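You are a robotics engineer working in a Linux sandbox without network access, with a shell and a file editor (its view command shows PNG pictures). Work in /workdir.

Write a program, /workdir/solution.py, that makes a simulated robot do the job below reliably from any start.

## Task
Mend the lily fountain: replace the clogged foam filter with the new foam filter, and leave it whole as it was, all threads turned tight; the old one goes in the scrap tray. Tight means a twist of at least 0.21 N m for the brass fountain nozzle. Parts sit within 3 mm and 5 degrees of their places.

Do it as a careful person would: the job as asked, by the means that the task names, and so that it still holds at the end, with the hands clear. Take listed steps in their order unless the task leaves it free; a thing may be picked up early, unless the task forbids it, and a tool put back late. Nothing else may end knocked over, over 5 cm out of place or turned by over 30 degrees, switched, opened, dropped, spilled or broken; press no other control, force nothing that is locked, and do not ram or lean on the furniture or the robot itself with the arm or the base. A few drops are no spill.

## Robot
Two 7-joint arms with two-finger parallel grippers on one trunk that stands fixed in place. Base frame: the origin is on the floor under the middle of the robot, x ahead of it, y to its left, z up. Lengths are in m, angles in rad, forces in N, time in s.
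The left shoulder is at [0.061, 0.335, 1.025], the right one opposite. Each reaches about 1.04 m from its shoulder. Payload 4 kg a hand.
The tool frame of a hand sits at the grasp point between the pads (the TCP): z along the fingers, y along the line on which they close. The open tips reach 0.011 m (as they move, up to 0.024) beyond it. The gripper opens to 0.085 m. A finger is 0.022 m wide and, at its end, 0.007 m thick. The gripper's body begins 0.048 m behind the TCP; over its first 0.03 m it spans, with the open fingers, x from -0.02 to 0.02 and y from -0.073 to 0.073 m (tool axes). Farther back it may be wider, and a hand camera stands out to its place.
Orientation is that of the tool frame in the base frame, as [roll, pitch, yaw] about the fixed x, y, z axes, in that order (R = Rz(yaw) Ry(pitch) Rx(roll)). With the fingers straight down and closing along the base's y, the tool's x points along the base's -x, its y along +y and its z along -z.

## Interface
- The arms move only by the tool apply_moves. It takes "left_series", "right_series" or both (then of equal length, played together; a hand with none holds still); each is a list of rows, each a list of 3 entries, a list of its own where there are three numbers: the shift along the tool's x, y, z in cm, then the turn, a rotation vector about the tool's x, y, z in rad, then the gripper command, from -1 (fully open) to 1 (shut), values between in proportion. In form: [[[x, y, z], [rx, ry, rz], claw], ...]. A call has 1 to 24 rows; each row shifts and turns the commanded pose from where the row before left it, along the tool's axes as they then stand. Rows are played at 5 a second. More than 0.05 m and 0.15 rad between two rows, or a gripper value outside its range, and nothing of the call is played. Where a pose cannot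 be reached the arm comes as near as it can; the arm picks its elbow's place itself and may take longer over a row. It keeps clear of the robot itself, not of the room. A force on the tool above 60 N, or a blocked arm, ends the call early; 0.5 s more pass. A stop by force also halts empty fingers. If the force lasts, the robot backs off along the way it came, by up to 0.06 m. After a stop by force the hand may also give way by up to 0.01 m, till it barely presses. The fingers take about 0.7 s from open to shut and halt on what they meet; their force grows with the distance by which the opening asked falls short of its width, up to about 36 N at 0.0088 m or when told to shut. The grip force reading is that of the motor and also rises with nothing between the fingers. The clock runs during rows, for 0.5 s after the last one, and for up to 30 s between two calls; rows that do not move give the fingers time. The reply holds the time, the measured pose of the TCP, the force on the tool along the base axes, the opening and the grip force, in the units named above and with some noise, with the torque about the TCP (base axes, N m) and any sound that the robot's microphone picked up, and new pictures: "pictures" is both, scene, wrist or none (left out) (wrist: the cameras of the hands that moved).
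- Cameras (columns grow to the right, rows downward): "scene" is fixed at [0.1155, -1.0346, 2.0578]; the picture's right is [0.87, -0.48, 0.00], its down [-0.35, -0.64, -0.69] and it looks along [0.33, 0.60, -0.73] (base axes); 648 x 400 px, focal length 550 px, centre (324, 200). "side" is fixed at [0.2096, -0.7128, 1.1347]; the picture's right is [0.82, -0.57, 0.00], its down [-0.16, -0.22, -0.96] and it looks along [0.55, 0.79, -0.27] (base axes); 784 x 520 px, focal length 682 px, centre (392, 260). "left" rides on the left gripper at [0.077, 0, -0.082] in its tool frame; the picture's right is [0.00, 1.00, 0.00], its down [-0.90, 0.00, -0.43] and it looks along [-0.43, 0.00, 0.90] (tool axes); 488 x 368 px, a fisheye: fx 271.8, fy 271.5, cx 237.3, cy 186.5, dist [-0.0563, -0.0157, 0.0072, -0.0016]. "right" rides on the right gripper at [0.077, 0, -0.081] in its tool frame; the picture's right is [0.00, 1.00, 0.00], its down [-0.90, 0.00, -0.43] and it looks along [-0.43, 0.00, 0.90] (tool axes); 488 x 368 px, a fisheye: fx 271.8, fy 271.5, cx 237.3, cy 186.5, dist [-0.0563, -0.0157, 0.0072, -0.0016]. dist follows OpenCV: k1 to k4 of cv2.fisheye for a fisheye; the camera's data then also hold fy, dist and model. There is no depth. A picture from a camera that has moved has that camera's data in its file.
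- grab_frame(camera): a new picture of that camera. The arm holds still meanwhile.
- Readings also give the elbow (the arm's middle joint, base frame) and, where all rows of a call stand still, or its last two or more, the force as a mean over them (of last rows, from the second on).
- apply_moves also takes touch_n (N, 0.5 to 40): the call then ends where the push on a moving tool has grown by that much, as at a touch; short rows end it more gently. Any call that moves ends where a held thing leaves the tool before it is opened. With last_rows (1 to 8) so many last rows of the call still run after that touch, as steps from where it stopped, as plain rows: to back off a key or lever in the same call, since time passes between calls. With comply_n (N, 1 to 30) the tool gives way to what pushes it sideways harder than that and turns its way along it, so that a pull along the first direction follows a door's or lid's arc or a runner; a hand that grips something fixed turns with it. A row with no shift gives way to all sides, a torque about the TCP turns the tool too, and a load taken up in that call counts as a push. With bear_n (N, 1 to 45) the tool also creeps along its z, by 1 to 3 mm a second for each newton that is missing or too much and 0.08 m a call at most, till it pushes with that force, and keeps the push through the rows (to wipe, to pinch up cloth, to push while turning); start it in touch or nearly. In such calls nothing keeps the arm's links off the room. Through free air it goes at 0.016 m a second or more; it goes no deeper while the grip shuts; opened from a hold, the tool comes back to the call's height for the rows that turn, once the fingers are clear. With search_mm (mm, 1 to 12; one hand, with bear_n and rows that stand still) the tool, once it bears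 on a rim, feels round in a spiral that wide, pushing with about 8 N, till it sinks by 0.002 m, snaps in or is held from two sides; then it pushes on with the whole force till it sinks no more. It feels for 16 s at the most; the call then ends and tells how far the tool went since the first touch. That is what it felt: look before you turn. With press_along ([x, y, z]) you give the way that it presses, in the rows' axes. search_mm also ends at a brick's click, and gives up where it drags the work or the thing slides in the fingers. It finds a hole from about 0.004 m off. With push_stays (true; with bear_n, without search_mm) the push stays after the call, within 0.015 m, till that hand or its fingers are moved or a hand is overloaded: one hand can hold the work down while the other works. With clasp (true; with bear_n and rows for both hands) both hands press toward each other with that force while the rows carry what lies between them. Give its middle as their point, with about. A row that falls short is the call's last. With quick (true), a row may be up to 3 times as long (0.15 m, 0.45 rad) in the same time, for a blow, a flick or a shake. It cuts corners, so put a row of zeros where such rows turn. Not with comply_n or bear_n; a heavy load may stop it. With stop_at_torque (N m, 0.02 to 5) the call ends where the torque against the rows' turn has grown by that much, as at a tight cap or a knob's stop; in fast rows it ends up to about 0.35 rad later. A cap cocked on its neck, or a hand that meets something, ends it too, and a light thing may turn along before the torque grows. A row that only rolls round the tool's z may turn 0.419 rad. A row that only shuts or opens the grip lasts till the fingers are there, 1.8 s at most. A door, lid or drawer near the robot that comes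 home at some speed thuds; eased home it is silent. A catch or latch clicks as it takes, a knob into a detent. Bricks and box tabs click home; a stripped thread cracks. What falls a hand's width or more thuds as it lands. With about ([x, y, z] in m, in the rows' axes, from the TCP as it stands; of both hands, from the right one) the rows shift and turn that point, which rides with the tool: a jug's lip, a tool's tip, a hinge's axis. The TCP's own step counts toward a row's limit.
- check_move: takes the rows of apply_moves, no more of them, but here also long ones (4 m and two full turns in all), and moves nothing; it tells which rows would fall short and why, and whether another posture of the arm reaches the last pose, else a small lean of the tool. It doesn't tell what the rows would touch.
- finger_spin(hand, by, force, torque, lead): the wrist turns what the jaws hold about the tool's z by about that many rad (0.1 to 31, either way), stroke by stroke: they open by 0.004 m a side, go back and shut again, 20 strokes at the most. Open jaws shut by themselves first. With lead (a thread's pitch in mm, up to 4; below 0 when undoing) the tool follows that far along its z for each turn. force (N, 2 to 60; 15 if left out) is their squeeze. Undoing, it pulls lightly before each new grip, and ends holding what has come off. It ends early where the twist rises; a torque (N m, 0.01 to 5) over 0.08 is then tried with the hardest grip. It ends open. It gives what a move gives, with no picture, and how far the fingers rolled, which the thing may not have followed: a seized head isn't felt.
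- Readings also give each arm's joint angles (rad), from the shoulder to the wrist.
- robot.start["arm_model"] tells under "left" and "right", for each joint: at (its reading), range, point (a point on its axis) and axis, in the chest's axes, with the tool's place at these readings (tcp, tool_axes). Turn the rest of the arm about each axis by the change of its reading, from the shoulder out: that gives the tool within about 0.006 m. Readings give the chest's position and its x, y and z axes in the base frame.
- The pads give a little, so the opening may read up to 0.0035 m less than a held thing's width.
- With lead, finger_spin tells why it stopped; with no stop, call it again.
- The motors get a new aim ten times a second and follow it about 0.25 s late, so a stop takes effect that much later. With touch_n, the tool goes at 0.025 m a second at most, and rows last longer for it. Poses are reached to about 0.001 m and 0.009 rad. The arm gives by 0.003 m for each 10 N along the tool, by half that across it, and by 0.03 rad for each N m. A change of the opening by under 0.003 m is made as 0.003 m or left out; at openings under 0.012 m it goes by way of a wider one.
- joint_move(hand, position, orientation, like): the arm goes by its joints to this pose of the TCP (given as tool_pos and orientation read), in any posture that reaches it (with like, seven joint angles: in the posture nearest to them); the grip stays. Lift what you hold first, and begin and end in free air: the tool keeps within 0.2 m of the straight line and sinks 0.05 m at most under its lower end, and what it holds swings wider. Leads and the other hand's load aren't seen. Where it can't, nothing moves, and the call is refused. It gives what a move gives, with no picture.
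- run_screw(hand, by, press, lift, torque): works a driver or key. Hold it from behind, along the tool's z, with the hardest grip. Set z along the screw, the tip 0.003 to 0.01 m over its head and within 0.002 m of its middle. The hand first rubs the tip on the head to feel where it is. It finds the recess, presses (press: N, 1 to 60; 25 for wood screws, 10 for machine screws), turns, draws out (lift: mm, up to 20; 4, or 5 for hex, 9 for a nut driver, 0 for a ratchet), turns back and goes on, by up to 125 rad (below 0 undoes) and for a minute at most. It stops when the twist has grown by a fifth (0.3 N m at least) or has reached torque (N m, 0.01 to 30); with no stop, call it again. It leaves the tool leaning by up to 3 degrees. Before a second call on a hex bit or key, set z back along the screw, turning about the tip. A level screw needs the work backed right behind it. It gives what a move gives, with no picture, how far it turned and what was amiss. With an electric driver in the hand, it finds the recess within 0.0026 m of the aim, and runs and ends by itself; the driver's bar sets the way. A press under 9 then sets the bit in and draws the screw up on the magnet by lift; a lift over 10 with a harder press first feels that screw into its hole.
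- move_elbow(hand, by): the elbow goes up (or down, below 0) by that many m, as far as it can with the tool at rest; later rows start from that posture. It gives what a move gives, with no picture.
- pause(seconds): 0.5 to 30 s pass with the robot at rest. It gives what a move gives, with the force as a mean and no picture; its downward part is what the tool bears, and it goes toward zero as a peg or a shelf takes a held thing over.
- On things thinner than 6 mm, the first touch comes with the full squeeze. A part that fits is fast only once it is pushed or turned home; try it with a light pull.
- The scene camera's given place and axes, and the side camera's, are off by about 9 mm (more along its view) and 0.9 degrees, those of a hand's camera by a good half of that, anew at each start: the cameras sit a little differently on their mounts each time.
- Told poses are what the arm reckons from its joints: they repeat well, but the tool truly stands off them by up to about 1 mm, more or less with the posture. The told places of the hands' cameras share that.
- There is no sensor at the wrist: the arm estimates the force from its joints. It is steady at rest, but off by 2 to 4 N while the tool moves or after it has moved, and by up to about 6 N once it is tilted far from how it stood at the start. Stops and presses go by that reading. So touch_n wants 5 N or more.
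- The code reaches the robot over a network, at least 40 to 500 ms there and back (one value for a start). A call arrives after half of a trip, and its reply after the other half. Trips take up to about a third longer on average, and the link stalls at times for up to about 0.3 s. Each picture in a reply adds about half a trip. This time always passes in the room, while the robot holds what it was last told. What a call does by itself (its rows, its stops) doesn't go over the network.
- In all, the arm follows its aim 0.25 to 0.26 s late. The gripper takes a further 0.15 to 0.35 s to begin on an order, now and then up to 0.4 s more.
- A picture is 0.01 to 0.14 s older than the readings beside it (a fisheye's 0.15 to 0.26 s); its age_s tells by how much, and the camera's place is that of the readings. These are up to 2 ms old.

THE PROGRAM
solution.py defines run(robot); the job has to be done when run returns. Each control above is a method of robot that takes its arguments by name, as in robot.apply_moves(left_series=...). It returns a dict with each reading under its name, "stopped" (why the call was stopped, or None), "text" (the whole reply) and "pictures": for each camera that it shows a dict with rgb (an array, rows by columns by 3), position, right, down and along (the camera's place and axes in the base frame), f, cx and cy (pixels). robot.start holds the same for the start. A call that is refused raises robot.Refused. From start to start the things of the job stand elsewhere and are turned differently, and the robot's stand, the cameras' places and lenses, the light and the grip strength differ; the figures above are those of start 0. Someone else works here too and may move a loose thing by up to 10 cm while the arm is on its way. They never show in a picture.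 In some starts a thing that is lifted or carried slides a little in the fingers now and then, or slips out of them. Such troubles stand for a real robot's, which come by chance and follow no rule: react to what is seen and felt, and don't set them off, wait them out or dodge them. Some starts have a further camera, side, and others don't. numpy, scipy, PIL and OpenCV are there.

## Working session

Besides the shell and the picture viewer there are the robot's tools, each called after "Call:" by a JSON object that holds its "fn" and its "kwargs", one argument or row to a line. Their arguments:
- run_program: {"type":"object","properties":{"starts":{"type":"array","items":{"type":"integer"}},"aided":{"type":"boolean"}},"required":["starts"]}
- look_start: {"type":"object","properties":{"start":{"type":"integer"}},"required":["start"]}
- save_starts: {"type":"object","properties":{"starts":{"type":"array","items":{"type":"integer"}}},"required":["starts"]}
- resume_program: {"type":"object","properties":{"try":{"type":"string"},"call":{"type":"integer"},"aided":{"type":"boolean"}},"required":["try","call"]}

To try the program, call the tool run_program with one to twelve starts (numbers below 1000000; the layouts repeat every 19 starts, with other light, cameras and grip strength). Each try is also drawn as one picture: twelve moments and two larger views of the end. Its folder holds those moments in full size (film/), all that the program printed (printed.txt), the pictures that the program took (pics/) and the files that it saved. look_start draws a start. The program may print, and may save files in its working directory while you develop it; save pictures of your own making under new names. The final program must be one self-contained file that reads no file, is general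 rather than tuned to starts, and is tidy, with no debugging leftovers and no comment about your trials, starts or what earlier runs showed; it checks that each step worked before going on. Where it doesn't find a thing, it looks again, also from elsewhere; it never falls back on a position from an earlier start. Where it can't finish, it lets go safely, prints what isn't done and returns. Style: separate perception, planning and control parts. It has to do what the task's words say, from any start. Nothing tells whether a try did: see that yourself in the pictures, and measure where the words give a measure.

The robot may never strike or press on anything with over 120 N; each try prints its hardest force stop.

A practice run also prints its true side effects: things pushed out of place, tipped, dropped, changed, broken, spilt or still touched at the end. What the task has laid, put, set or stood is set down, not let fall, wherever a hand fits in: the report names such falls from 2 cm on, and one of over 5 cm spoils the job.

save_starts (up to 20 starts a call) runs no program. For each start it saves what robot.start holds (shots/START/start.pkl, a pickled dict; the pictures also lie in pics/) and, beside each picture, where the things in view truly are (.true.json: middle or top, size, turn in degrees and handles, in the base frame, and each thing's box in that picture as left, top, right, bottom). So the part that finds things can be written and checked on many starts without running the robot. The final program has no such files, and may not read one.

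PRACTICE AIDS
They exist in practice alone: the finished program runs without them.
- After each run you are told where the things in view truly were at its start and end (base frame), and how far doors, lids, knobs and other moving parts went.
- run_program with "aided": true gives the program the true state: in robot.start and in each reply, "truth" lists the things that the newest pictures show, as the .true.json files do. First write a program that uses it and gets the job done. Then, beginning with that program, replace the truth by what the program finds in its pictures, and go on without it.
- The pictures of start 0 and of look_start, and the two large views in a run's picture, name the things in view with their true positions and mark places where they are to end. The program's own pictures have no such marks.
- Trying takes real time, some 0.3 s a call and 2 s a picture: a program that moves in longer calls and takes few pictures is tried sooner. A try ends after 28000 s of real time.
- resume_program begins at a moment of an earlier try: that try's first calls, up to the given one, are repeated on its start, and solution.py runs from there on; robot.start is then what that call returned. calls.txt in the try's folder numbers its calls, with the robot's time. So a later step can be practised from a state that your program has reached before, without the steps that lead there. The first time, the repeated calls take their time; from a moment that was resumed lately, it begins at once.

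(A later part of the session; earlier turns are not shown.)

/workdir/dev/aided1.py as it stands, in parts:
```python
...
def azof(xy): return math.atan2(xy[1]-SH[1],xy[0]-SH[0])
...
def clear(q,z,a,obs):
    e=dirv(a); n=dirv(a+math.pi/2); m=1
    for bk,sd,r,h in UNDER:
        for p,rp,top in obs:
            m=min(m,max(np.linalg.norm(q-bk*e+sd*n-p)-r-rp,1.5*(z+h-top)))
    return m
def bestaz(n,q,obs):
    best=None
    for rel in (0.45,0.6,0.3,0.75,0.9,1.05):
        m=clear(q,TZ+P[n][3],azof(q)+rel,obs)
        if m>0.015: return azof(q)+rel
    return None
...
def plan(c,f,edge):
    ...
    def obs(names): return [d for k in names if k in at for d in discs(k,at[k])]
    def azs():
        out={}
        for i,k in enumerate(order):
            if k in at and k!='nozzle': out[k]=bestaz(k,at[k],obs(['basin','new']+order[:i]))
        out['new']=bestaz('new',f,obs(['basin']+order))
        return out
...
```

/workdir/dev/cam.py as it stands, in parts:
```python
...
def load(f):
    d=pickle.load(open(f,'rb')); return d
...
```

View /tmp/a.png

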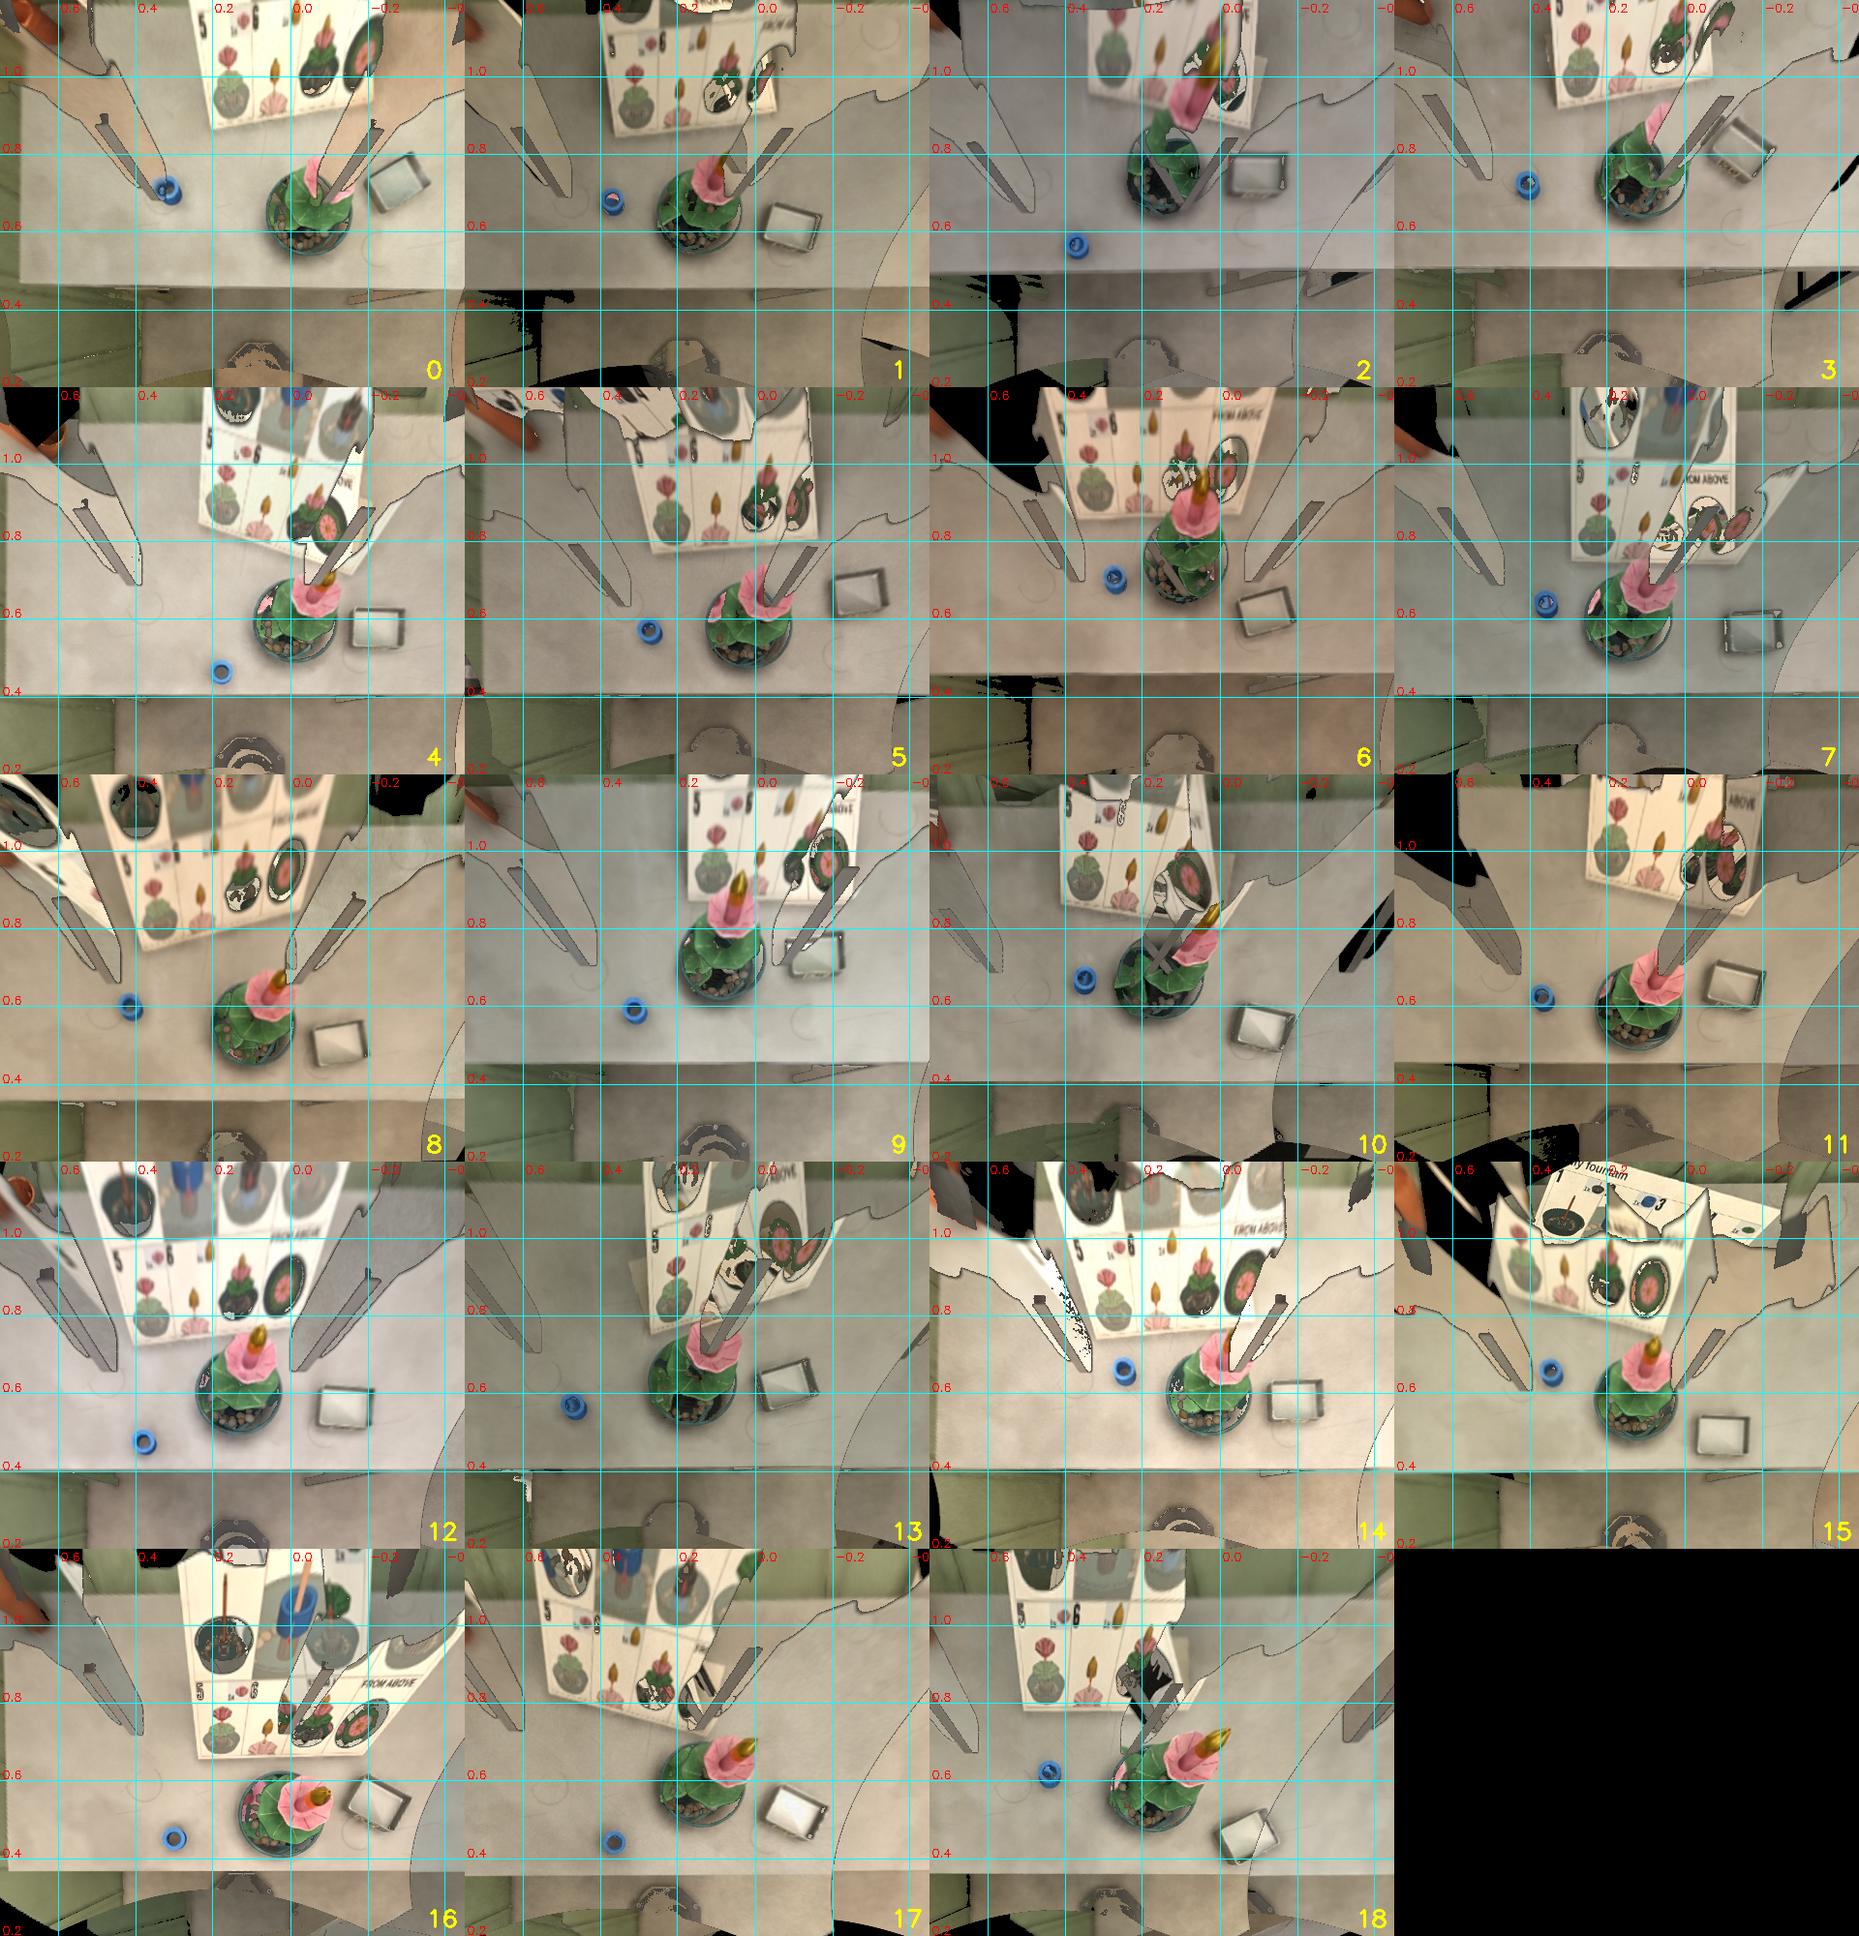

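```bash
cd /workdir; python3 - <<'E'
s=open('dev/aided1.py').read()
s=s.replace("""        out['new']=bestaz('new',f,obs(['basin']+order))""","""        out['new']=bestaz('new',f,obs(['basin']+order)) if np.linalg.norm(f-c)>0.205 else (azof(f)+0.3 if clear(f,0.765,azof(f)+0.3,obs(order))>0.015 else None)""")
open('dev/aided1.py','w').write(s)
E
cat dev/arm0.py dev/aided1.py > solution.py; python3 - <<'E'
import pickle,json,glob,numpy as np,solution as S
for i in range(19):
    T={}
    for f in glob.glob(f'shots/{i}/pics/*.true.json'):
        for t in json.load(open(f))['things']: T[t['name']]=t
    c=np.array([*T['fountain basin']['centre'][:2],0]); f=np.array([*T['new foam filter']['centre'][:2],0])
    try:
        at,az=S.plan(c,f,0); print(i,{k:np.round(v[:2],2).tolist() for k,v in at.items()})
    except Exception as e: print(i,e)
E
```

```text
0 {'basin': [0.62, -0.03], 'new': [0.69, 0.31], 'large': [0.57, 0.16], 'small': [0.71, 0.19], 'cover': [0.57, 0.38], 'nozzle': [0.52, 0.28]}
1 {'basin': [0.63, 0.16], 'new': [0.68, 0.37], 'large': [0.55, 0.42], 'small': [0.72, 0.46], 'cover': [0.63, 0.53], 'nozzle': [0.52, 0.28]}
2 {'basin': [0.73, 0.14], 'new': [0.56, 0.37], 'large': [0.68, 0.34], 'small': [0.58, 0.24], 'cover': [0.81, 0.31], 'nozzle': [0.7, 0.47]}
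3 {'basin': [0.71, 0.14], 'new': [0.71, 0.41], 'large': [0.6, 0.5], 'small': [0.58, 0.26], 'cover': [0.78, 0.3], 'nozzle': [0.65, 0.63]}
4 {'basin': [0.58, 0.01], 'new': [0.46, 0.18], 'large': [0.58, 0.21], 'small': [0.48, 0.31], 'cover': [0.68, 0.3], 'nozzle': [0.59, 0.34]}
5 {'basin': [0.56, 0.02], 'new': [0.56, 0.26], 'large': [0.61, 0.37], 'small': [0.48, 0.42], 'cover': [0.66, 0.16], 'nozzle': [0.47, 0.31]}
6 {'basin': [0.72, 0.1], 'new': [0.69, 0.28], 'large': [0.78, 0.36], 'small': [0.55, 0.15], 'cover': [0.57, 0.35], 'nozzle': [0.66, 0.4]}
7 {'basin': [0.58, 0.16], 'new': [0.63, 0.36], 'large': [0.52, 0.43], 'small': [0.67, 0.45], 'cover': [0.6, 0.54], 'nozzle': [0.47, 0.28]}
8 {'basin': [0.54, 0.11], 'new': [0.59, 0.41], 'large': [0.45, 0.36], 'small': [0.51, 0.49], 'cover': [0.42, 0.23], 'nozzle': [0.63, 0.24]}
9 {'basin': [0.69, 0.1], 'new': [0.58, 0.31], 'large': [0.71, 0.3], 'small': [0.53, 0.17], 'cover': [0.62, 0.4], 'nozzle': [0.52, 0.39]}
10 {'basin': [0.66, 0.17], 'new': [0.66, 0.35], 'large': [0.55, 0.42], 'small': [0.48, 0.17], 'cover': [0.75, 0.37], 'nozzle': [0.5, 0.28]}
11 {'basin': [0.58, 0.14], 'new': [0.62, 0.36], 'large': [0.57, 0.5], 'small': [0.67, 0.61], 'cover': [0.52, 0.62], 'nozzle': [0.68, 0.27]}
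12 {'basin': [0.58, 0.15], 'new': [0.47, 0.38], 'large': [0.59, 0.35], 'small': [0.67, 0.47], 'cover': [0.52, 0.46], 'nozzle': [0.58, 0.54]}
13 {'basin': [0.6, 0.17], 'new': [0.56, 0.45], 'large': [0.66, 0.51], 'small': [0.51, 0.32], 'cover': [0.62, 0.34], 'nozzle': [0.52, 0.53]}
14 {'basin': [0.58, 0.04], 'new': [0.65, 0.25], 'large': [0.53, 0.31], 'small': [0.66, 0.37], 'cover': [0.57, 0.44], 'nozzle': [0.47, 0.17]}
15 {'basin': [0.57, 0.14], 'new': [0.66, 0.35], 'large': [0.51, 0.4], 'small': [0.64, 0.47], 'cover': [0.55, 0.53], 'nozzle': [0.47, 0.27]}
16 {'basin': [0.5, 0.04], 'new': [0.44, 0.3], 'large': [0.55, 0.24], 'small': [0.51, 0.38], 'cover': [0.6, 0.45], 'nozzle': [0.43, 0.45]}
17 {'basin': [0.57, 0.16], 'new': [0.44, 0.37], 'large': [0.57, 0.36], 'small': [0.47, 0.46], 'cover': [0.42, 0.22], 'nozzle': [0.67, 0.45]}
18 {'basin': [0.56, 0.2], 'new': [0.61, 0.44], 'large': [0.45, 0.44], 'small': [0.63, 0.54], 'cover': [0.52, 0.56], 'nozzle': [0.42, 0.28]}
```

Call:
{"fn": "run_program", "kwargs": {
  "starts": [0,1,2,4],
  "aided": true
}}

```text
start 0: the program crashed; ended at 89 s after 46 calls; force stops 0; side effects: none; picture: runs/008_start0/film.png
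truly, at the start (base frame, m): fountain basin middle [0.623, -0.029, 0.826], turned -83.0 degrees; new foam filter middle [0.694, 0.31, 0.752], turned -90.0 degrees; pump cover middle [0.623, -0.029, 0.785], turned -83.0 degrees; large lily dish middle [0.623, -0.029, 0.836], turned -83.0 degrees; small lily dish middle [0.623, -0.029, 0.879], turned -83.0 degrees; brass fountain nozzle middle [0.623, -0.029, 0.916], turned -83.0 degrees; scrap top [0.722, -0.259, 0.744], turned -58.0 degrees
truly, at the end (base frame, m): fountain basin middle [0.623, -0.029, 0.826], turned -83.0 degrees; new foam filter middle [0.694, 0.31, 0.752], turned -90.0 degrees; pump cover middle [0.623, -0.029, 0.785], turned -83.0 degrees; large lily dish middle [0.623, -0.029, 0.836], turned -83.0 degrees; small lily dish middle [0.623, -0.029, 0.879], turned -83.0 degrees; brass fountain nozzle middle [0.907, 0.311, 0.753], turned 40.0 degrees; scrap top [0.722, -0.259, 0.744], turned -58.0 degrees
 [0.  0.4 0. ] 0.2 F [-0.5, -0.9, -2.9] w 0.0275 35.7 q [ 0.8  1.1  0.9  0.6 -0.7  1.7 -2.3] 
   T brass fountain nozzle [0.623, -0.029, 0.934] 70.0 0 in tool [-0. -0.  8.]
79 go l [0.5475 0.0199 0.942 ] err [-1.   0.2  0.2] 0.1 F [-1.3, -0.5, -1.8] w 0.0275 36.0 q [ 1.   0.8  0.9  1.2 -0.6  1.4 -2.1] 
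83 roll 4.11 miss 0.0 [0.5475 0.0207 0.9419] F [-0.2, -0.9, -1.0] T [0.14, -0.21, -0.22] q7 1.098  []
85 go l [0.52  0.281 0.942] err [-0.5 -0.5  0.3] 0.2 F [-0.3, -2.3, -1.7] w 0.0275 36.6 q [-0.6  0.8 -1.3  1.6  0.8  1.4  1.7] 
86 go l [0.52   0.281  0.7765] err [-0.2  0.4 64.2] 0.2 F [0.6, -0.9, 0.4] w 0.0 28.9 q [-0.5  1.  -1.2  1.7  1.   1.2  1.5] stopped in row 4 (left hand): the held thing left the tool; the commanded pose is now the measured one
['time_s: 86.5', 'left_tool_pos: [0.5198, 0.2814, 0.8407]', 'left_orientation: [-3.14, 0.0, -2.461]', 'left_contact_force: [0.6, -0.9, 0.4]', 'left_torque: [0.06, 0.08, 0.08]', 'left_gripper_width: 0.0', 'left_grip_force: 28.9', "left joints allow a turn about the tool's z of: [1.745, -6.283]", 'heard: thud', 'stopped in row 4 (left hand): the held thing left the tool; the commanded pose is now the measured one'] stopped in row 4 (left hand): the held thing left the tool; the commanded pose is now the measured one
   T brass fountain nozzle [0.915, 0.329, 0.753] -101.0 99 in tool [-337. -212.   88.]
Traceback (most recent call last):
  File "solution.py", line 180, in run
    lost(a.go(near+0.942*UP),'nozzle'); a.roll(2.0-a.g('joint angles')[6]); put('nozzle',park['nozzle'],TZ,0,hand_R(azof(park['nozzle'])+0.8))
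                                                                            ~~~^^^^^^^^^^^^^^^^^^^^^^^^^^^^^^^^^^^^^^^^^^^^^^^^^^^^^^^^^^^^^^^
  File "solution.py", line 148, in put
    lost(a.go([p[0],p[1],a.ap[2]],R),n); lost(a.go(p+0.012*UP),n); held(n,'low')
                                         ~~~~^^^^^^^^^^^^^^^^^^^^
  File "solution.py", line 145, in lost
    brief(r); robot.pause(seconds=1); a.snap(name='lost'); a.snap('scene','lost'); a.snap('side','lost'); a.tr(P[n][0]); raise RuntimeError('lost '+n)
                                                                                                                         ^^^^^^^^^^^^^^^^^^^^^^^^^^^^^
RuntimeError: lost nozzle

start 1: the program ran to its end; ended at 413 s after 264 calls; force stops 0; side effects: none; picture: runs/008_start1/film.png
truly, at the start (base frame, m): fountain basin middle [0.634, 0.161, 0.826], turned -126.0 degrees; new foam filter middle [0.676, 0.371, 0.752], turned 122.0 degrees; pump cover middle [0.634, 0.161, 0.785], turned -126.0 degrees; large lily dish middle [0.634, 0.161, 0.836], turned -126.0 degrees; small lily dish middle [0.634, 0.161, 0.879], turned -126.0 degrees; brass fountain nozzle middle [0.634, 0.161, 0.916], turned -126.0 degrees; scrap top [0.611, -0.083, 0.744], turned -106.0 degrees; scrap tray middle [0.611, -0.083, 0.751], turned -106.0 degrees
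truly, at the end (base frame, m): fountain basin middle [0.634, 0.161, 0.826], turned -126.0 degrees; pump cover middle [0.633, 0.16, 0.785], turned -125.0 degrees; large lily dish middle [0.633, 0.161, 0.836], turned -126.0 degrees; small lily dish middle [0.634, 0.16, 0.879], turned -126.0 degrees; brass fountain nozzle middle [0.634, 0.161, 0.916], turned 8.0 degrees; clogged foam filter middle [0.612, -0.084, 0.756], turned -155.0 degrees; scrap top [0.611, -0.083, 0.744], turned -106.0 degrees; scrap tray middle [0.611, -0.083, 0.751], turned -106.0 degrees; lily fountain leaflet middle [0.968, 0.168, 0.873], turned -84.0 degrees
0.9218] F [-0.3, 0.7, -1.2] T [0.0, -0.13, -0.24] q7 0.805 stopped in row 8 (left hand): the torque grew by the amount asked; the commanded pose is now the measured one []
   T small lily dish [0.634, 0.16, 0.879] -126.0 0 in tool [ 1.  0. 43.]
   T brass fountain nozzle [0.634, 0.161, 0.916] 13.0 0 in tool [ 0. -0.  6.]
398 grip 0.036 w 0.0361 f 0.1 F [0.0, 0.6, -1.5] T [-0.09, -0.23, 0.04] 
399 roll -0.6 miss -0.02 [0.6332 0.161  0.9214] F [0.4, 0.8, 0.4] T [-0.09, 0.01, -0.02] q7 0.41  []
400 grip 0.0 w 0.0279 f 36.0 F [-0.5, 1.3, 1.7] T [-0.03, -0.26, -0.13] 
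402 roll 0.3 miss -0.02 [0.6337 0.1615 0.9222] F [-1.2, 1.4, -0.2] T [-0.09, -0.47, 0.22] q7 0.677  []
   T small lily dish [0.634, 0.16, 0.879] -126.0 0 in tool [ 1.  1. 43.]
   T brass fountain nozzle [0.634, 0.161, 0.916] 13.0 0 in tool [1. 0. 6.]
404 grip 0.036 w 0.0363 f 0.1 F [-1.1, 1.5, -0.2] T [-0.17, -0.35, 0.14] 
405 roll -0.6 miss -0.02 [0.6336 0.1605 0.9223] F [-0.5, 1.2, 1.0] T [-0.19, -0.2, 0.03] q7 0.307  []
406 grip 0.0 w 0.0275 f 36.0 F [0.1, 2.4, 1.0] T [-0.19, -0.18, -0.06] 
408 roll 0.3 miss -0.03 [0.6339 0.1609 0.922 ] F [-0.7, 0.5, -0.4] T [0.08, -0.26, 0.37] q7 0.56  []
   T small lily dish [0.634, 0.16, 0.879] -126.0 0 in tool [ 0.  1. 43.]
   T brass fountain nozzle [0.634, 0.161, 0.916] 8.0 0 in tool [-0. -0.  6.]
410 grip 0.06 w 0.0601 f 0.1 F [-0.6, 0.7, -0.1] T [-0.12, -0.16, 0.02] 
410 go l [0.633  0.163  0.9347] err [ 0.7 -1.9 -0.5] 1.2 F [-1.0, 0.2, 0.2] w 0.0601 0.1 q [ 0.4  0.8  0.3  1.1 -0.2  1.3  0.6] 
412 go l [0.5479 0.1872 0.94  ] err [ 0.1 -3.9 -1.2] 1.3 F [-2.2, 1.3, -0.2] w 0.0601 0.2 q [ 0.5  0.6  0.3  1.5 -0.2  1.1  0.6] 
413 go l [0.5479 0.1872 1.    ] err [-0.6 -3.6 -1.2] 1.3 F [-0.7, 0.6, -0.2] w 0.0601 0.1 q [ 0.5  0.5  0.4  1.4 -0.2  1.3  0.6] 
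   T fountain basin [0.634, 0.161, 0.826] -126.0 0 in tool [ 80. -37. 174.]
   T new foam filter [0.633, 0.16, 0.768] 105.0 0 in tool [ 79. -36. 232.]
   T pump cover [0.633, 0.16, 0.785] -125.0 0 in tool [ 79. -36. 215.]
   T large lily dish [0.633, 0.161, 0.836] -126.0 0 in tool [ 79. -37. 164.]
   T small lily dish [0.634, 0.16, 0.879] -126.0 0 in tool [ 81. -37. 121.]
   T brass fountain nozzle [0.634, 0.161, 0.916] 8.0 0 in tool [ 80. -38.  84.]
   T scrap tray [0.611, -0.083, 0.751] -106.0 0 in tool [217. 165. 249.]
   T lily fountain leaflet [0.968, 0.168, 0.873] -84.0 0 in tool [ 332. -257.  130.]
   T clogged foam filter [0.612, -0.084, 0.756] -155.0 0 in tool [219. 165. 244.]
real 776.1765840053558

start 2: the program crashed; ended at 91 s after 45 calls; force stops 0; side effects: none; picture: runs/008_start2/film.png
truly, at the start (base frame, m): fountain basin middle [0.732, 0.145, 0.826], turned -88.0 degrees; new foam filter middle [0.564, 0.368, 0.752], turned 5.0 degrees; pump cover middle [0.732, 0.145, 0.785], turned -88.0 degrees; large lily dish middle [0.732, 0.145, 0.836], turned -88.0 degrees; small lily dish middle [0.732, 0.145, 0.879], turned -88.0 degrees; brass fountain nozzle middle [0.732, 0.145, 0.916], turned -88.0 degrees; scrap top [0.738, -0.079, 0.744], turned -92.0 degrees; scrap tray middle [0.738, -0.079, 0.751], turned -92.0 degrees
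truly, at the end (base frame, m): fountain basin middle [0.732, 0.145, 0.826], turned -88.0 degrees; new foam filter middle [0.564, 0.368, 0.752], turned 5.0 degrees; pump cover middle [0.732, 0.145, 0.785], turned -88.0 degrees; large lily dish middle [0.732, 0.145, 0.836], turned -88.0 degrees; small lily dish middle [0.732, 0.145, 0.879], turned -88.0 degrees; brass fountain nozzle middle [0.718, 0.472, 0.754], turned 70.0 degrees; scrap top [0.738, -0.079, 0.744], turned -92.0 degrees
 12.]
79 pull l [0.7321 0.1441 0.9382] err [ 0.   0.5 -1.3] 0.2 F [1.4, 2.2, -0.7] w 0.0276 35.5 q [ 0.3  1.2  0.5  0.2 -0.4  1.8 -2.5] 
80 go l [0.732 0.145 0.942] err [-0.5  0.1 -0.6] 0.1 F [-0.1, 0.3, -0.4] w 0.0276 35.0 q [ 0.3  1.2  0.5  0.2 -0.4  1.8 -2.5] 
   T brass fountain nozzle [0.732, 0.145, 0.929] 69.0 1 in tool [-0.  0. 12.]
82 go l [0.6454 0.1695 0.942 ] err [ 0.1  0.4 -0.3] 0.1 F [2.3, 0.8, 0.7] w 0.0276 35.1 q [ 0.5  0.8  0.6  1.  -0.4  1.4 -2.3] 
87 roll 4.34 miss -0.0 [0.6457 0.1701 0.9424] F [0.1, 0.3, 0.0] T [-0.19, -0.06, 0.0] q7 1.316  []
89 go l [0.7   0.465 0.942] err [0.9 0.2 0.3] 0.5 F [1.3, 0.4, 2.1] w 0.0 27.7 q [-0.5  1.1 -1.1  0.6  0.9  1.7  2. ] stopped in row 9 (left hand): the held thing left the tool; the commanded pose is now the measured one
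['time_s: 89.2', 'left_tool_pos: [0.7009, 0.4652, 0.9423]', 'left_orientation: [3.142, -0.009, -2.143]', 'left_contact_force: [1.3, 0.4, 2.1]', 'left_torque: [0.02, 0.27, -0.05]', 'left_gripper_width: 0.0', 'left_grip_force: 27.7', "left joints allow a turn about the tool's z of: [1.047, -5.411]", 'heard: thud', 'stopped in row 9 (left hand): the held thing left the tool; the commanded pose is now the measured one'] stopped in row 9 (left hand): the held thing left the tool; the commanded pose is now the measured one
   T brass fountain nozzle [0.718, 0.472, 0.754] 70.0 89 in tool [-17. -11. 188.]
Traceback (most recent call last):
  File "solution.py", line 180, in run
    lost(a.go(near+0.942*UP),'nozzle'); a.roll(2.0-a.g('joint angles')[6]); put('nozzle',park['nozzle'],TZ,0,hand_R(azof(park['nozzle'])+0.8))
                                                                            ~~~^^^^^^^^^^^^^^^^^^^^^^^^^^^^^^^^^^^^^^^^^^^^^^^^^^^^^^^^^^^^^^^
  File "solution.py", line 148, in put
    lost(a.go([p[0],p[1],a.ap[2]],R),n); lost(a.go(p+0.012*UP),n); held(n,'low')
    ~~~~^^^^^^^^^^^^^^^^^^^^^^^^^^^^^^^
  File "solution.py", line 145, in lost
    brief(r); robot.pause(seconds=1); a.snap(name='lost'); a.snap('scene','lost'); a.snap('side','lost'); a.tr(P[n][0]); raise RuntimeError('lost '+n)
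                                                                                                                         ^^^^^^^^^^^^^^^^^^^^^^^^^^^^^
RuntimeError: lost nozzle

start 4: the program ran to its end; ended at 387 s after 263 calls; force stops 0; side effects: none; picture: runs/008_start4/film.png
truly, at the start (base frame, m): fountain basin middle [0.579, 0.007, 0.826], turned -86.0 degrees; new foam filter middle [0.464, 0.182, 0.752], turned -88.0 degrees; pump cover middle [0.579, 0.007, 0.785], turned -86.0 degrees; large lily dish middle [0.579, 0.007, 0.836], turned -86.0 degrees; small lily dish middle [0.579, 0.007, 0.879], turned -86.0 degrees; brass fountain nozzle middle [0.579, 0.007, 0.916], turned -86.0 degrees; scrap top [0.576, -0.212, 0.744], turned -92.0 degrees; scrap tray middle [0.576, -0.212, 0.751], turned -92.0 degrees
truly, at the end (base frame, m): fountain basin middle [0.579, 0.007, 0.826], turned -85.0 degrees; pump cover middle [0.579, 0.008, 0.785], turned -84.0 degrees; large lily dish middle [0.579, 0.007, 0.836], turned -84.0 degrees; small lily dish middle [0.579, 0.008, 0.879], turned -85.0 degrees; brass fountain nozzle middle [0.579, 0.007, 0.918], turned 91.0 degrees; clogged foam filter middle [0.576, -0.213, 0.756], turned -108.0 degrees; scrap top [0.576, -0.212, 0.744], turned -92.0 degrees; scrap tray middle [0.576, -0.212, 0.751], turned -92.0 degrees; lily fountain leaflet middle [0.877, 0.012, 0.873], turned -109.0 degrees
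ll 5.3 miss 2.16 [0.5782 0.0065 0.9247] F [0.5, 0.0, 2.3] T [0.12, 0.1, 0.05] q7 -1.37 stopped in row 4 (left hand): the torque grew by the amount asked; the commanded pose is now the measured one []
   T small lily dish [0.579, 0.007, 0.879] -82.0 0 in tool [ 1.  0. 46.]
   T brass fountain nozzle [0.579, 0.007, 0.918] 74.0 0 in tool [1. 0. 7.]
372 grip 0.036 w 0.036 f 0.1 F [0.8, -0.1, 2.3] T [0.14, 0.08, 0.07] 
373 roll -0.6 miss -0.0 [0.5782 0.0061 0.9244] F [0.1, -1.3, 1.2] T [0.19, 0.0, 0.14] q7 -1.766  []
374 grip 0.0 w 0.0279 f 41.1 F [1.7, -1.7, 1.2] T [0.38, -0.15, 0.09] 
376 roll 0.3 miss -0.0 [0.5784 0.0068 0.925 ] F [0.2, -0.3, 2.0] T [0.13, 0.03, 0.11] q7 -1.491  []
   T small lily dish [0.579, 0.007, 0.879] -82.0 0 in tool [ 1.  0. 46.]
   T brass fountain nozzle [0.579, 0.007, 0.918] 57.0 0 in tool [0. 0. 7.]
378 grip 0.036 w 0.036 f 0.0 F [0.4, -0.5, 1.9] T [0.13, 0.01, 0.1] 
379 roll -0.6 miss -0.0 [0.5778 0.006  0.9241] F [-0.3, 0.4, 1.3] T [0.01, -0.03, 0.12] q7 -1.911  []
380 grip 0.0 w 0.0276 f 41.8 F [1.9, 0.2, 1.1] T [-0.03, -0.03, 0.09] 
382 roll 0.3 miss -0.0 [0.5786 0.0066 0.9243] F [0.8, -0.8, 1.7] T [0.28, 0.11, 0.09] q7 -1.632  []
   T small lily dish [0.579, 0.007, 0.879] -82.0 0 in tool [ 1.  0. 45.]
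   T brass fountain nozzle [0.579, 0.007, 0.918] 39.0 0 in tool [0. 0. 6.]
383 grip 0.06 w 0.06 f 0.2 F [0.9, -0.9, 1.6] T [0.28, 0.11, 0.07] 
384 go l [0.5791 0.0063 0.9365] err [-0.9  0.4 -0.1] 0.3 F [0.4, -0.8, -0.1] w 0.06 0.0 q [ 1.   1.   1.1  1.  -0.8  1.5 -1.6] 
386 go l [0.503  0.0551 0.94  ] err [-0.4 -0.7 -0.3] 0.2 F [1.4, -1.0, 1.5] w 0.06 0.0 q [ 1.2  0.8  1.2  1.4 -0.7  1.4 -1.5] 
387 go l [0.503  0.0551 1.    ] err [-1.2 -1.1  0.9] 0.2 F [0.1, -0.8, -0.4] w 0.06 0.1 q [ 1.2  0.7  1.2  1.3 -0.7  1.5 -1.6] 
   T fountain basin [0.579, 0.007, 0.826] -85.0 0 in tool [-43.  78. 175.]
   T new foam filter [0.578, 0.008, 0.768] -101.0 0 in tool [-42.  77. 233.]
   T pump cover [0.579, 0.008, 0.785] -84.0 0 in tool [-42.  78. 216.]
   T large lily dish [0.579, 0.007, 0.836] -84.0 0 in tool [-43.  78. 165.]
   T small lily dish [0.579, 0.008, 0.879] -85.0 0 in tool [-42.  78. 122.]
   T brass fountain nozzle [0.579, 0.007, 0.918] 91.0 0 in tool [-43.  79.  83.]
   T scrap tray [0.576, -0.212, 0.751] -92.0 0 in tool [-262.   84.  251.]
   T lily fountain leaflet [0.877, 0.012, 0.873] -109.0 0 in tool [-25. 376. 130.]
   T clogged foam filter [0.576, -0.213, 0.756] -108.0 0 in tool [-263.   84.  246.]
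real 782.3545227050781
```

```bash
cd /workdir; cut -c1-230 runs/008_start0/printed.txt | head -70; echo ======; cut -c1-230 runs/008_start2/printed.txt | head -75 | tail -50
```

```text
{'basin': array([ 0.623, -0.029,  0.   ]), 'new': array([0.694, 0.31 , 0.   ]), 'large': array([0.574, 0.161, 0.   ]), 'small': array([0.712, 0.191, 0.   ]), 'cover': array([0.571, 0.381, 0.   ]), 'nozzle': array([0.52 , 0.281, 0.
4 go r [ 0.33 -0.4   1.12] err [-0.6 -0.1  0.1] 0.3 F [0.6, 0.4, 2.0] w 0.0853 0.0 q [-1.7  0.4 -1.9  1.7  0.4  1.6  2.9] 
6 go l [0.5475 0.0199 1.04  ] err [0.  0.6 0. ] 0.1 F [-0.7, 1.8, -0.3] w 0.0853 0.0 q [ 0.3  0.5 -0.5  1.4  0.5  1.1  2.3] 
10 go l [0.5475 0.0199 0.99  ] err [-0.4 -0.   0. ] 0.2 F [1.3, 0.5, 0.8] w 0.0853 0.0 q [ 0.5  0.7 -0.2  1.   0.2  1.5  1.2] 
13 go l [0.6169 0.0112 0.99  ] err [-1.2  0.4  1.2] 0.2 F [-1.4, 0.1, 0.3] w 0.0853 0.0 q [ 0.4  0.5 -0.4  1.5  0.8  0.7  2.1] 
15 go l [0.5475 0.0199 0.96  ] err [-0.1 -0.3  0.6] 0.4 F [0.5, 0.0, 0.0] w 0.0853 0.0 q [ 0.3  0.8 -0.6  1.1  0.4  1.4  2.4] 
16 go l [0.5475 0.0199 0.935 ] err [-0.5  0.1  0.3] 0.3 F [-0.1, 0.0, -0.5] w 0.0853 0.0 q [ 0.3  0.8 -0.6  1.1  0.4  1.3  2.4] 
17 go l [ 0.623 -0.029  0.935] err [-0.1  0.1 -0.3] 0.2 F [-0.9, -0.3, -0.5] w 0.0853 0.0 q [ 0.4  1.  -0.5  0.6  0.4  1.6  2.5] 
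19 grip 0.04 w 0.0397 f 0.1 F [-1.5, -0.1, -0.2] T [-0.01, -0.23, 0.09] 
20 go l [ 0.623  -0.029   0.9235] err [-0.2  0.4 -0.4] 0.4 F [-0.3, -0.7, 0.4] w 0.0397 0.1 q [ 0.4  1.  -0.5  0.6  0.4  1.5  2.5] 
21 roll 0.17 miss -0.0 [ 0.6231 -0.0288  0.924 ] F [-0.5, 0.0, -1.1] T [0.06, -0.15, 0.1] q7 2.697  []
  settle 0 [0.1 0.2 0.5]
22 grip 0.0 w 0.0275 f 36.0 F [-0.4, -0.1, -1.3] T [0.36, -0.33, 0.11] 
28 roll -5.4 miss -0.0 [ 0.6236 -0.0283  0.9249] F [1.0, 1.9, 3.1] T [0.04, -0.03, 0.01] q7 -2.293  []
   T brass fountain nozzle [0.623, -0.029, 0.917] -138.0 0 in tool [-0. -1.  8.]
29 grip 0.036 w 0.0363 f 0.0 F [-0.1, -0.9, -0.8] T [0.17, -0.16, -0.05] 
35 roll 5.4 miss -0.0 [ 0.6234 -0.0287  0.9238] F [0.2, 0.4, -0.1] T [-0.24, 0.06, -0.2] q7 2.564  []
36 go l [ 0.623  -0.029   0.9245] err [0.2 0.3 0.2] 0.3 F [-0.4, -0.7, 0.7] w 0.0363 0.0 q [ 0.3  1.1 -1.1  0.6  0.9  1.7  2.6] 
37 grip 0.0 w 0.0279 f 35.5 F [0.9, 0.2, 1.0] T [-0.09, 0.14, -0.24] 
43 roll -5.4 miss -0.01 [ 0.6236 -0.0282  0.9258] F [0.1, 2.3, 1.0] T [-0.06, -0.02, -0.13] q7 -2.346  []
   T brass fountain nozzle [0.623, -0.029, 0.918] 172.0 0 in tool [-1. -1.  8.]
44 grip 0.036 w 0.0359 f 0.0 F [-0.3, -1.0, -0.7] T [0.01, 0.07, -0.11] 
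50 roll 5.4 miss 0.0 [ 0.6233 -0.029   0.9245] F [-0.1, 0.0, -0.4] T [-0.14, 0.0, 0.15] q7 2.58  []
51 go l [ 0.623  -0.029   0.9255] err [-0.1 -0.1  0.3] 0.2 F [-0.2, -0.2, -0.3] w 0.0359 0.1 q [ 0.3  1.1 -1.   0.6  0.9  1.6  2.6] 
52 grip 0.0 w 0.0275 f 36.5 F [0.0, 0.6, -0.6] T [0.01, -0.02, 0.08] 
58 roll -5.4 miss -0.0 [ 0.6233 -0.028   0.9271] F [1.2, 2.5, 1.8] T [-0.15, -0.09, -0.15] q7 -2.281  []
   T brass fountain nozzle [0.623, -0.029, 0.919] 121.0 0 in tool [-1. -1.  8.]
59 pull l [ 0.623  -0.029   0.9315] err [ 0.3  1.  -4.4] 0.3 F [2.8, 1.7, -5.6] w 0.0275 35.5 q [ 0.8  1.1  0.9  0.6 -0.7  1.6 -2.3] 
60 go l [ 0.623  -0.029   0.9255] err [0.3 1.  1.6] 0.3 F [2.0, 2.3, 2.2] w 0.0275 36.3 q [ 0.8  1.1  0.9  0.7 -0.7  1.6 -2.3] 
61 grip 0.036 w 0.0367 f 0.1 F [-0.7, -0.1, 0.0] T [-0.13, -0.05, -0.1] 
67 roll 5.4 miss -0.0 [ 0.6232 -0.0288  0.9252] F [-0.1, -0.4, -0.6] T [-0.02, 0.09, 0.1] q7 2.566  []
68 go l [ 0.623  -0.029   0.9265] err [0.  0.1 0.1] 0.3 F [-0.1, 0.1, -0.9] w 0.0367 0.0 q [ 0.3  1.1 -1.1  0.6  0.9  1.7  2.6] 
69 grip 0.0 w 0.0275 f 35.7 F [0.4, 0.8, 0.1] T [-0.02, 0.09, 0.01] 
75 roll -5.4 miss -0.01 [ 0.6231 -0.0284  0.9276] F [1.5, 1.5, 2.3] T [0.14, -0.07, -0.05] q7 -2.286  []
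   T brass fountain nozzle [0.623, -0.029, 0.92] 71.0 0 in tool [-1. -0.  8.]
77 pull l [ 0.623  -0.029   0.9325] err [ 0.   0.4 -0.4] 0.2 F [0.2, -0.4, -1.7] w 0.0275 35.4 q [ 0.8  1.1  0.9  0.6 -0.7  1.6 -2.3] 
77 go l [ 0.623 -0.029  0.942] err [0.  0.4 0. ] 0.2 F [-0.5, -0.9, -2.9] w 0.0275 35.7 q [ 0.8  1.1  0.9  0.6 -0.7  1.7 -2.3] 
   T brass fountain nozzle [0.623, -0.029, 0.934] 70.0 0 in tool [-0. -0.  8.]
79 go l [0.5475 0.0199 0.942 ] err [-1.   0.2  0.2] 0.1 F [-1.3, -0.5, -1.8] w 0.0275 36.0 q [ 1.   0.8  0.9  1.2 -0.6  1.4 -2.1] 
83 roll 4.11 miss 0.0 [0.5475 0.0207 0.9419] F [-0.2, -0.9, -1.0] T [0.14, -0.21, -0.22] q7 1.098  []
85 go l [0.52  0.281 0.942] err [-0.5 -0.5  0.3] 0.2 F [-0.3, -2.3, -1.7] w 0.0275 36.6 q [-0.6  0.8 -1.3  1.6  0.8  1.4  1.7] 
86 go l [0.52   0.281  0.7765] err [-0.2  0.4 64.2] 0.2 F [0.6, -0.9, 0.4] w 0.0 28.9 q [-0.5  1.  -1.2  1.7  1.   1.2  1.5] stopped in row 4 (left hand): the held thing left the tool; the commanded pose is now the measured one
['time_s: 86.5', 'left_tool_pos: [0.5198, 0.2814, 0.8407]', 'left_orientation: [-3.14, 0.0, -2.461]', 'left_contact_force: [0.6, -0.9, 0.4]', 'left_torque: [0.06, 0.08, 0.08]', 'left_gripper_width: 0.0', 'left_grip_force: 28.9', "
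   T brass fountain nozzle [0.915, 0.329, 0.753] -101.0 99 in tool [-337. -212.   88.]
Traceback (most recent call last):
  File "solution.py", line 180, in run
    lost(a.go(near+0.942*UP),'nozzle'); a.roll(2.0-a.g('joint angles')[6]); put('nozzle',park['nozzle'],TZ,0,hand_R(azof(park['nozzle'])+0.8))
                                                                            ~~~^^^^^^^^^^^^^^^^^^^^^^^^^^^^^^^^^^^^^^^^^^^^^^^^^^^^^^^^^^^^^^^
  File "solution.py", line 148, in put
    lost(a.go([p[0],p[1],a.ap[2]],R),n); lost(a.go(p+0.012*UP),n); held(n,'low')
                                         ~~~~^^^^^^^^^^^^^^^^^^^^
  File "solution.py", line 145, in lost
    brief(r); robot.pause(seconds=1); a.snap(name='lost'); a.snap('scene','lost'); a.snap('side','lost'); a.tr(P[n][0]); raise RuntimeError('lost '+n)
                                                                                                                         ^^^^^^^^^^^^^^^^^^^^^^^^^^^^^
RuntimeError: lost nozzle
======
19 grip 0.04 w 0.0409 f 0.0 F [-1.0, -0.3, -0.5] T [0.23, -0.06, 0.02] 
20 go l [0.732  0.145  0.9235] err [-0.6 -0.1 -0.2] 0.3 F [0.3, -1.2, 0.7] w 0.0409 0.0 q [ 0.2  1.2 -0.9  0.3  0.8  1.7  2.6] 
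21 roll 0.12 miss 0.0 [0.7324 0.1451 0.9241] F [-0.4, 0.9, 1.4] T [-0.16, 0.02, -0.07] q7 2.704  []
  settle 0 [0.4 0.1 0.6]
22 grip 0.0 w 0.0279 f 34.3 F [1.5, 2.7, 0.0] T [-0.2, 0.41, 0.05] 
28 roll -5.4 miss -0.01 [0.7323 0.1448 0.9239] F [1.3, 1.1, 3.4] T [-0.24, 0.08, -0.15] q7 -2.503  []
   T brass fountain nozzle [0.732, 0.145, 0.917] -138.0 0 in tool [ 0. -0.  7.]
30 grip 0.036 w 0.036 f 0.1 F [1.3, 1.1, 0.3] T [-0.28, 0.33, -0.09] 
36 roll 5.4 miss 0.0 [0.7315 0.1448 0.9227] F [1.3, 1.6, 0.0] T [-0.33, 0.3, 0.0] q7 2.73  []
36 go l [0.732  0.145  0.9245] err [-0.7 -0.4 -1. ] 0.1 F [2.0, 0.7, 1.3] w 0.036 0.2 q [ 0.2  1.2 -0.6  0.3  0.6  1.7  2.7] 
38 grip 0.0 w 0.0276 f 35.1 F [0.8, 1.9, 1.7] T [-0.04, 0.31, 0.08] 
44 roll -5.4 miss -0.0 [0.7317 0.1454 0.9245] F [-1.3, 0.8, 4.1] T [0.28, 0.09, -0.12] q7 -2.498  []
   T brass fountain nozzle [0.732, 0.145, 0.918] 171.0 0 in tool [-1. -0.  6.]
45 grip 0.036 w 0.0363 f 0.0 F [0.7, -1.0, 0.9] T [0.1, 0.19, -0.1] 
51 roll 5.4 miss 0.0 [0.7314 0.1451 0.9234] F [0.5, -0.1, 0.8] T [-0.03, 0.05, -0.1] q7 2.723  []
52 go l [0.732  0.145  0.9255] err [-0.7 -0.1 -0.6] 0.1 F [1.2, -0.4, 0.9] w 0.0363 0.1 q [ 0.2  1.2 -0.7  0.3  0.6  1.7  2.7] 
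54 grip 0.0 w 0.0276 f 34.8 F [1.0, 0.5, 0.5] T [0.01, 0.16, -0.13] 
60 roll -5.4 miss -0.0 [0.7316 0.1458 0.9256] F [0.1, 3.5, 4.8] T [-0.26, 0.22, -0.12] q7 -2.501  []
   T brass fountain nozzle [0.732, 0.145, 0.919] 121.0 0 in tool [-1. -0.  7.]
61 pull l [0.732  0.145  0.9315] err [-0.3  0.8 -5.9] 0.5 F [0.7, 3.3, -2.7] w 0.0276 35.0 q [ 0.3  1.2  0.5  0.3 -0.5  1.8 -2.5] 
62 go l [0.732  0.145  0.9255] err [-0.3  0.8  0.1] 0.0 F [0.6, 3.2, -2.5] w 0.0276 34.6 q [ 0.3  1.2  0.5  0.3 -0.5  1.8 -2.5] 
63 grip 0.036 w 0.036 f 0.0 F [1.0, -0.8, 2.1] T [-0.09, 0.2, -0.05] 
70 roll 5.4 miss 0.0 [0.7322 0.1445 0.9311] F [0.3, -0.5, 1.4] T [0.16, 0.15, -0.05] q7 2.759  []
70 go l [0.732  0.145  0.9265] err [ 0.1 -0.9  5.7] 0.5 F [-1.1, -1.2, 1.4] w 0.036 0.0 q [ 0.2  1.2 -0.5  0.2  0.5  1.8  2.8] 
71 grip 0.0 w 0.0276 f 34.6 F [-0.7, 1.7, 1.6] T [0.22, 0.07, -0.12] 
77 roll -5.4 miss -0.0 [0.732  0.1449 0.9323] F [-1.0, 6.0, 2.9] T [-0.39, 0.13, -0.03] q7 -2.527  []
   T brass fountain nozzle [0.732, 0.145, 0.92] 70.0 1 in tool [ 0.  0. 12.]
79 pull l [0.7321 0.1441 0.9382] err [ 0.   0.5 -1.3] 0.2 F [1.4, 2.2, -0.7] w 0.0276 35.5 q [ 0.3  1.2  0.5  0.2 -0.4  1.8 -2.5] 
80 go l [0.732 0.145 0.942] err [-0.5  0.1 -0.6] 0.1 F [-0.1, 0.3, -0.4] w 0.0276 35.0 q [ 0.3  1.2  0.5  0.2 -0.4  1.8 -2.5] 
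   T brass fountain nozzle [0.732, 0.145, 0.929] 69.0 1 in tool [-0.  0. 12.]
82 go l [0.6454 0.1695 0.942 ] err [ 0.1  0.4 -0.3] 0.1 F [2.3, 0.8, 0.7] w 0.0276 35.1 q [ 0.5  0.8  0.6  1.  -0.4  1.4 -2.3] 
87 roll 4.34 miss -0.0 [0.6457 0.1701 0.9424] F [0.1, 0.3, 0.0] T [-0.19, -0.06, 0.0] q7 1.316  []
89 go l [0.7   0.465 0.942] err [0.9 0.2 0.3] 0.5 F [1.3, 0.4, 2.1] w 0.0 27.7 q [-0.5  1.1 -1.1  0.6  0.9  1.7  2. ] stopped in row 9 (left hand): the held thing left the tool; the commanded pose is now the measured one
['time_s: 89.2', 'left_tool_pos: [0.7009, 0.4652, 0.9423]', 'left_orientation: [3.142, -0.009, -2.143]', 'left_contact_force: [1.3, 0.4, 2.1]', 'left_torque: [0.02, 0.27, -0.05]', 'left_gripper_width: 0.0', 'left_grip_force: 27.7'
   T brass fountain nozzle [0.718, 0.472, 0.754] 70.0 89 in tool [-17. -11. 188.]
Traceback (most recent call last):
  File "solution.py", line 180, in run
    lost(a.go(near+0.942*UP),'nozzle'); a.roll(2.0-a.g('joint angles')[6]); put('nozzle',park['nozzle'],TZ,0,hand_R(azof(park['nozzle'])+0.8))
                                                                            ~~~^^^^^^^^^^^^^^^^^^^^^^^^^^^^^^^^^^^^^^^^^^^^^^^^^^^^^^^^^^^^^^^
  File "solution.py", line 148, in put
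    lost(a.go([p[0],p[1],a.ap[2]],R),n); lost(a.go(p+0.012*UP),n); held(n,'low')
    ~~~~^^^^^^^^^^^^^^^^^^^^^^^^^^^^^^^
  File "solution.py", line 145, in lost
    brief(r); robot.pause(seconds=1); a.snap(name='lost'); a.snap('scene','lost'); a.snap('side','lost'); a.tr(P[n][0]); raise RuntimeError('lost '+n)
                                                                                                                         ^^^^^^^^^^^^^^^^^^^^^^^^^^^^^
RuntimeError: lost nozzle
```

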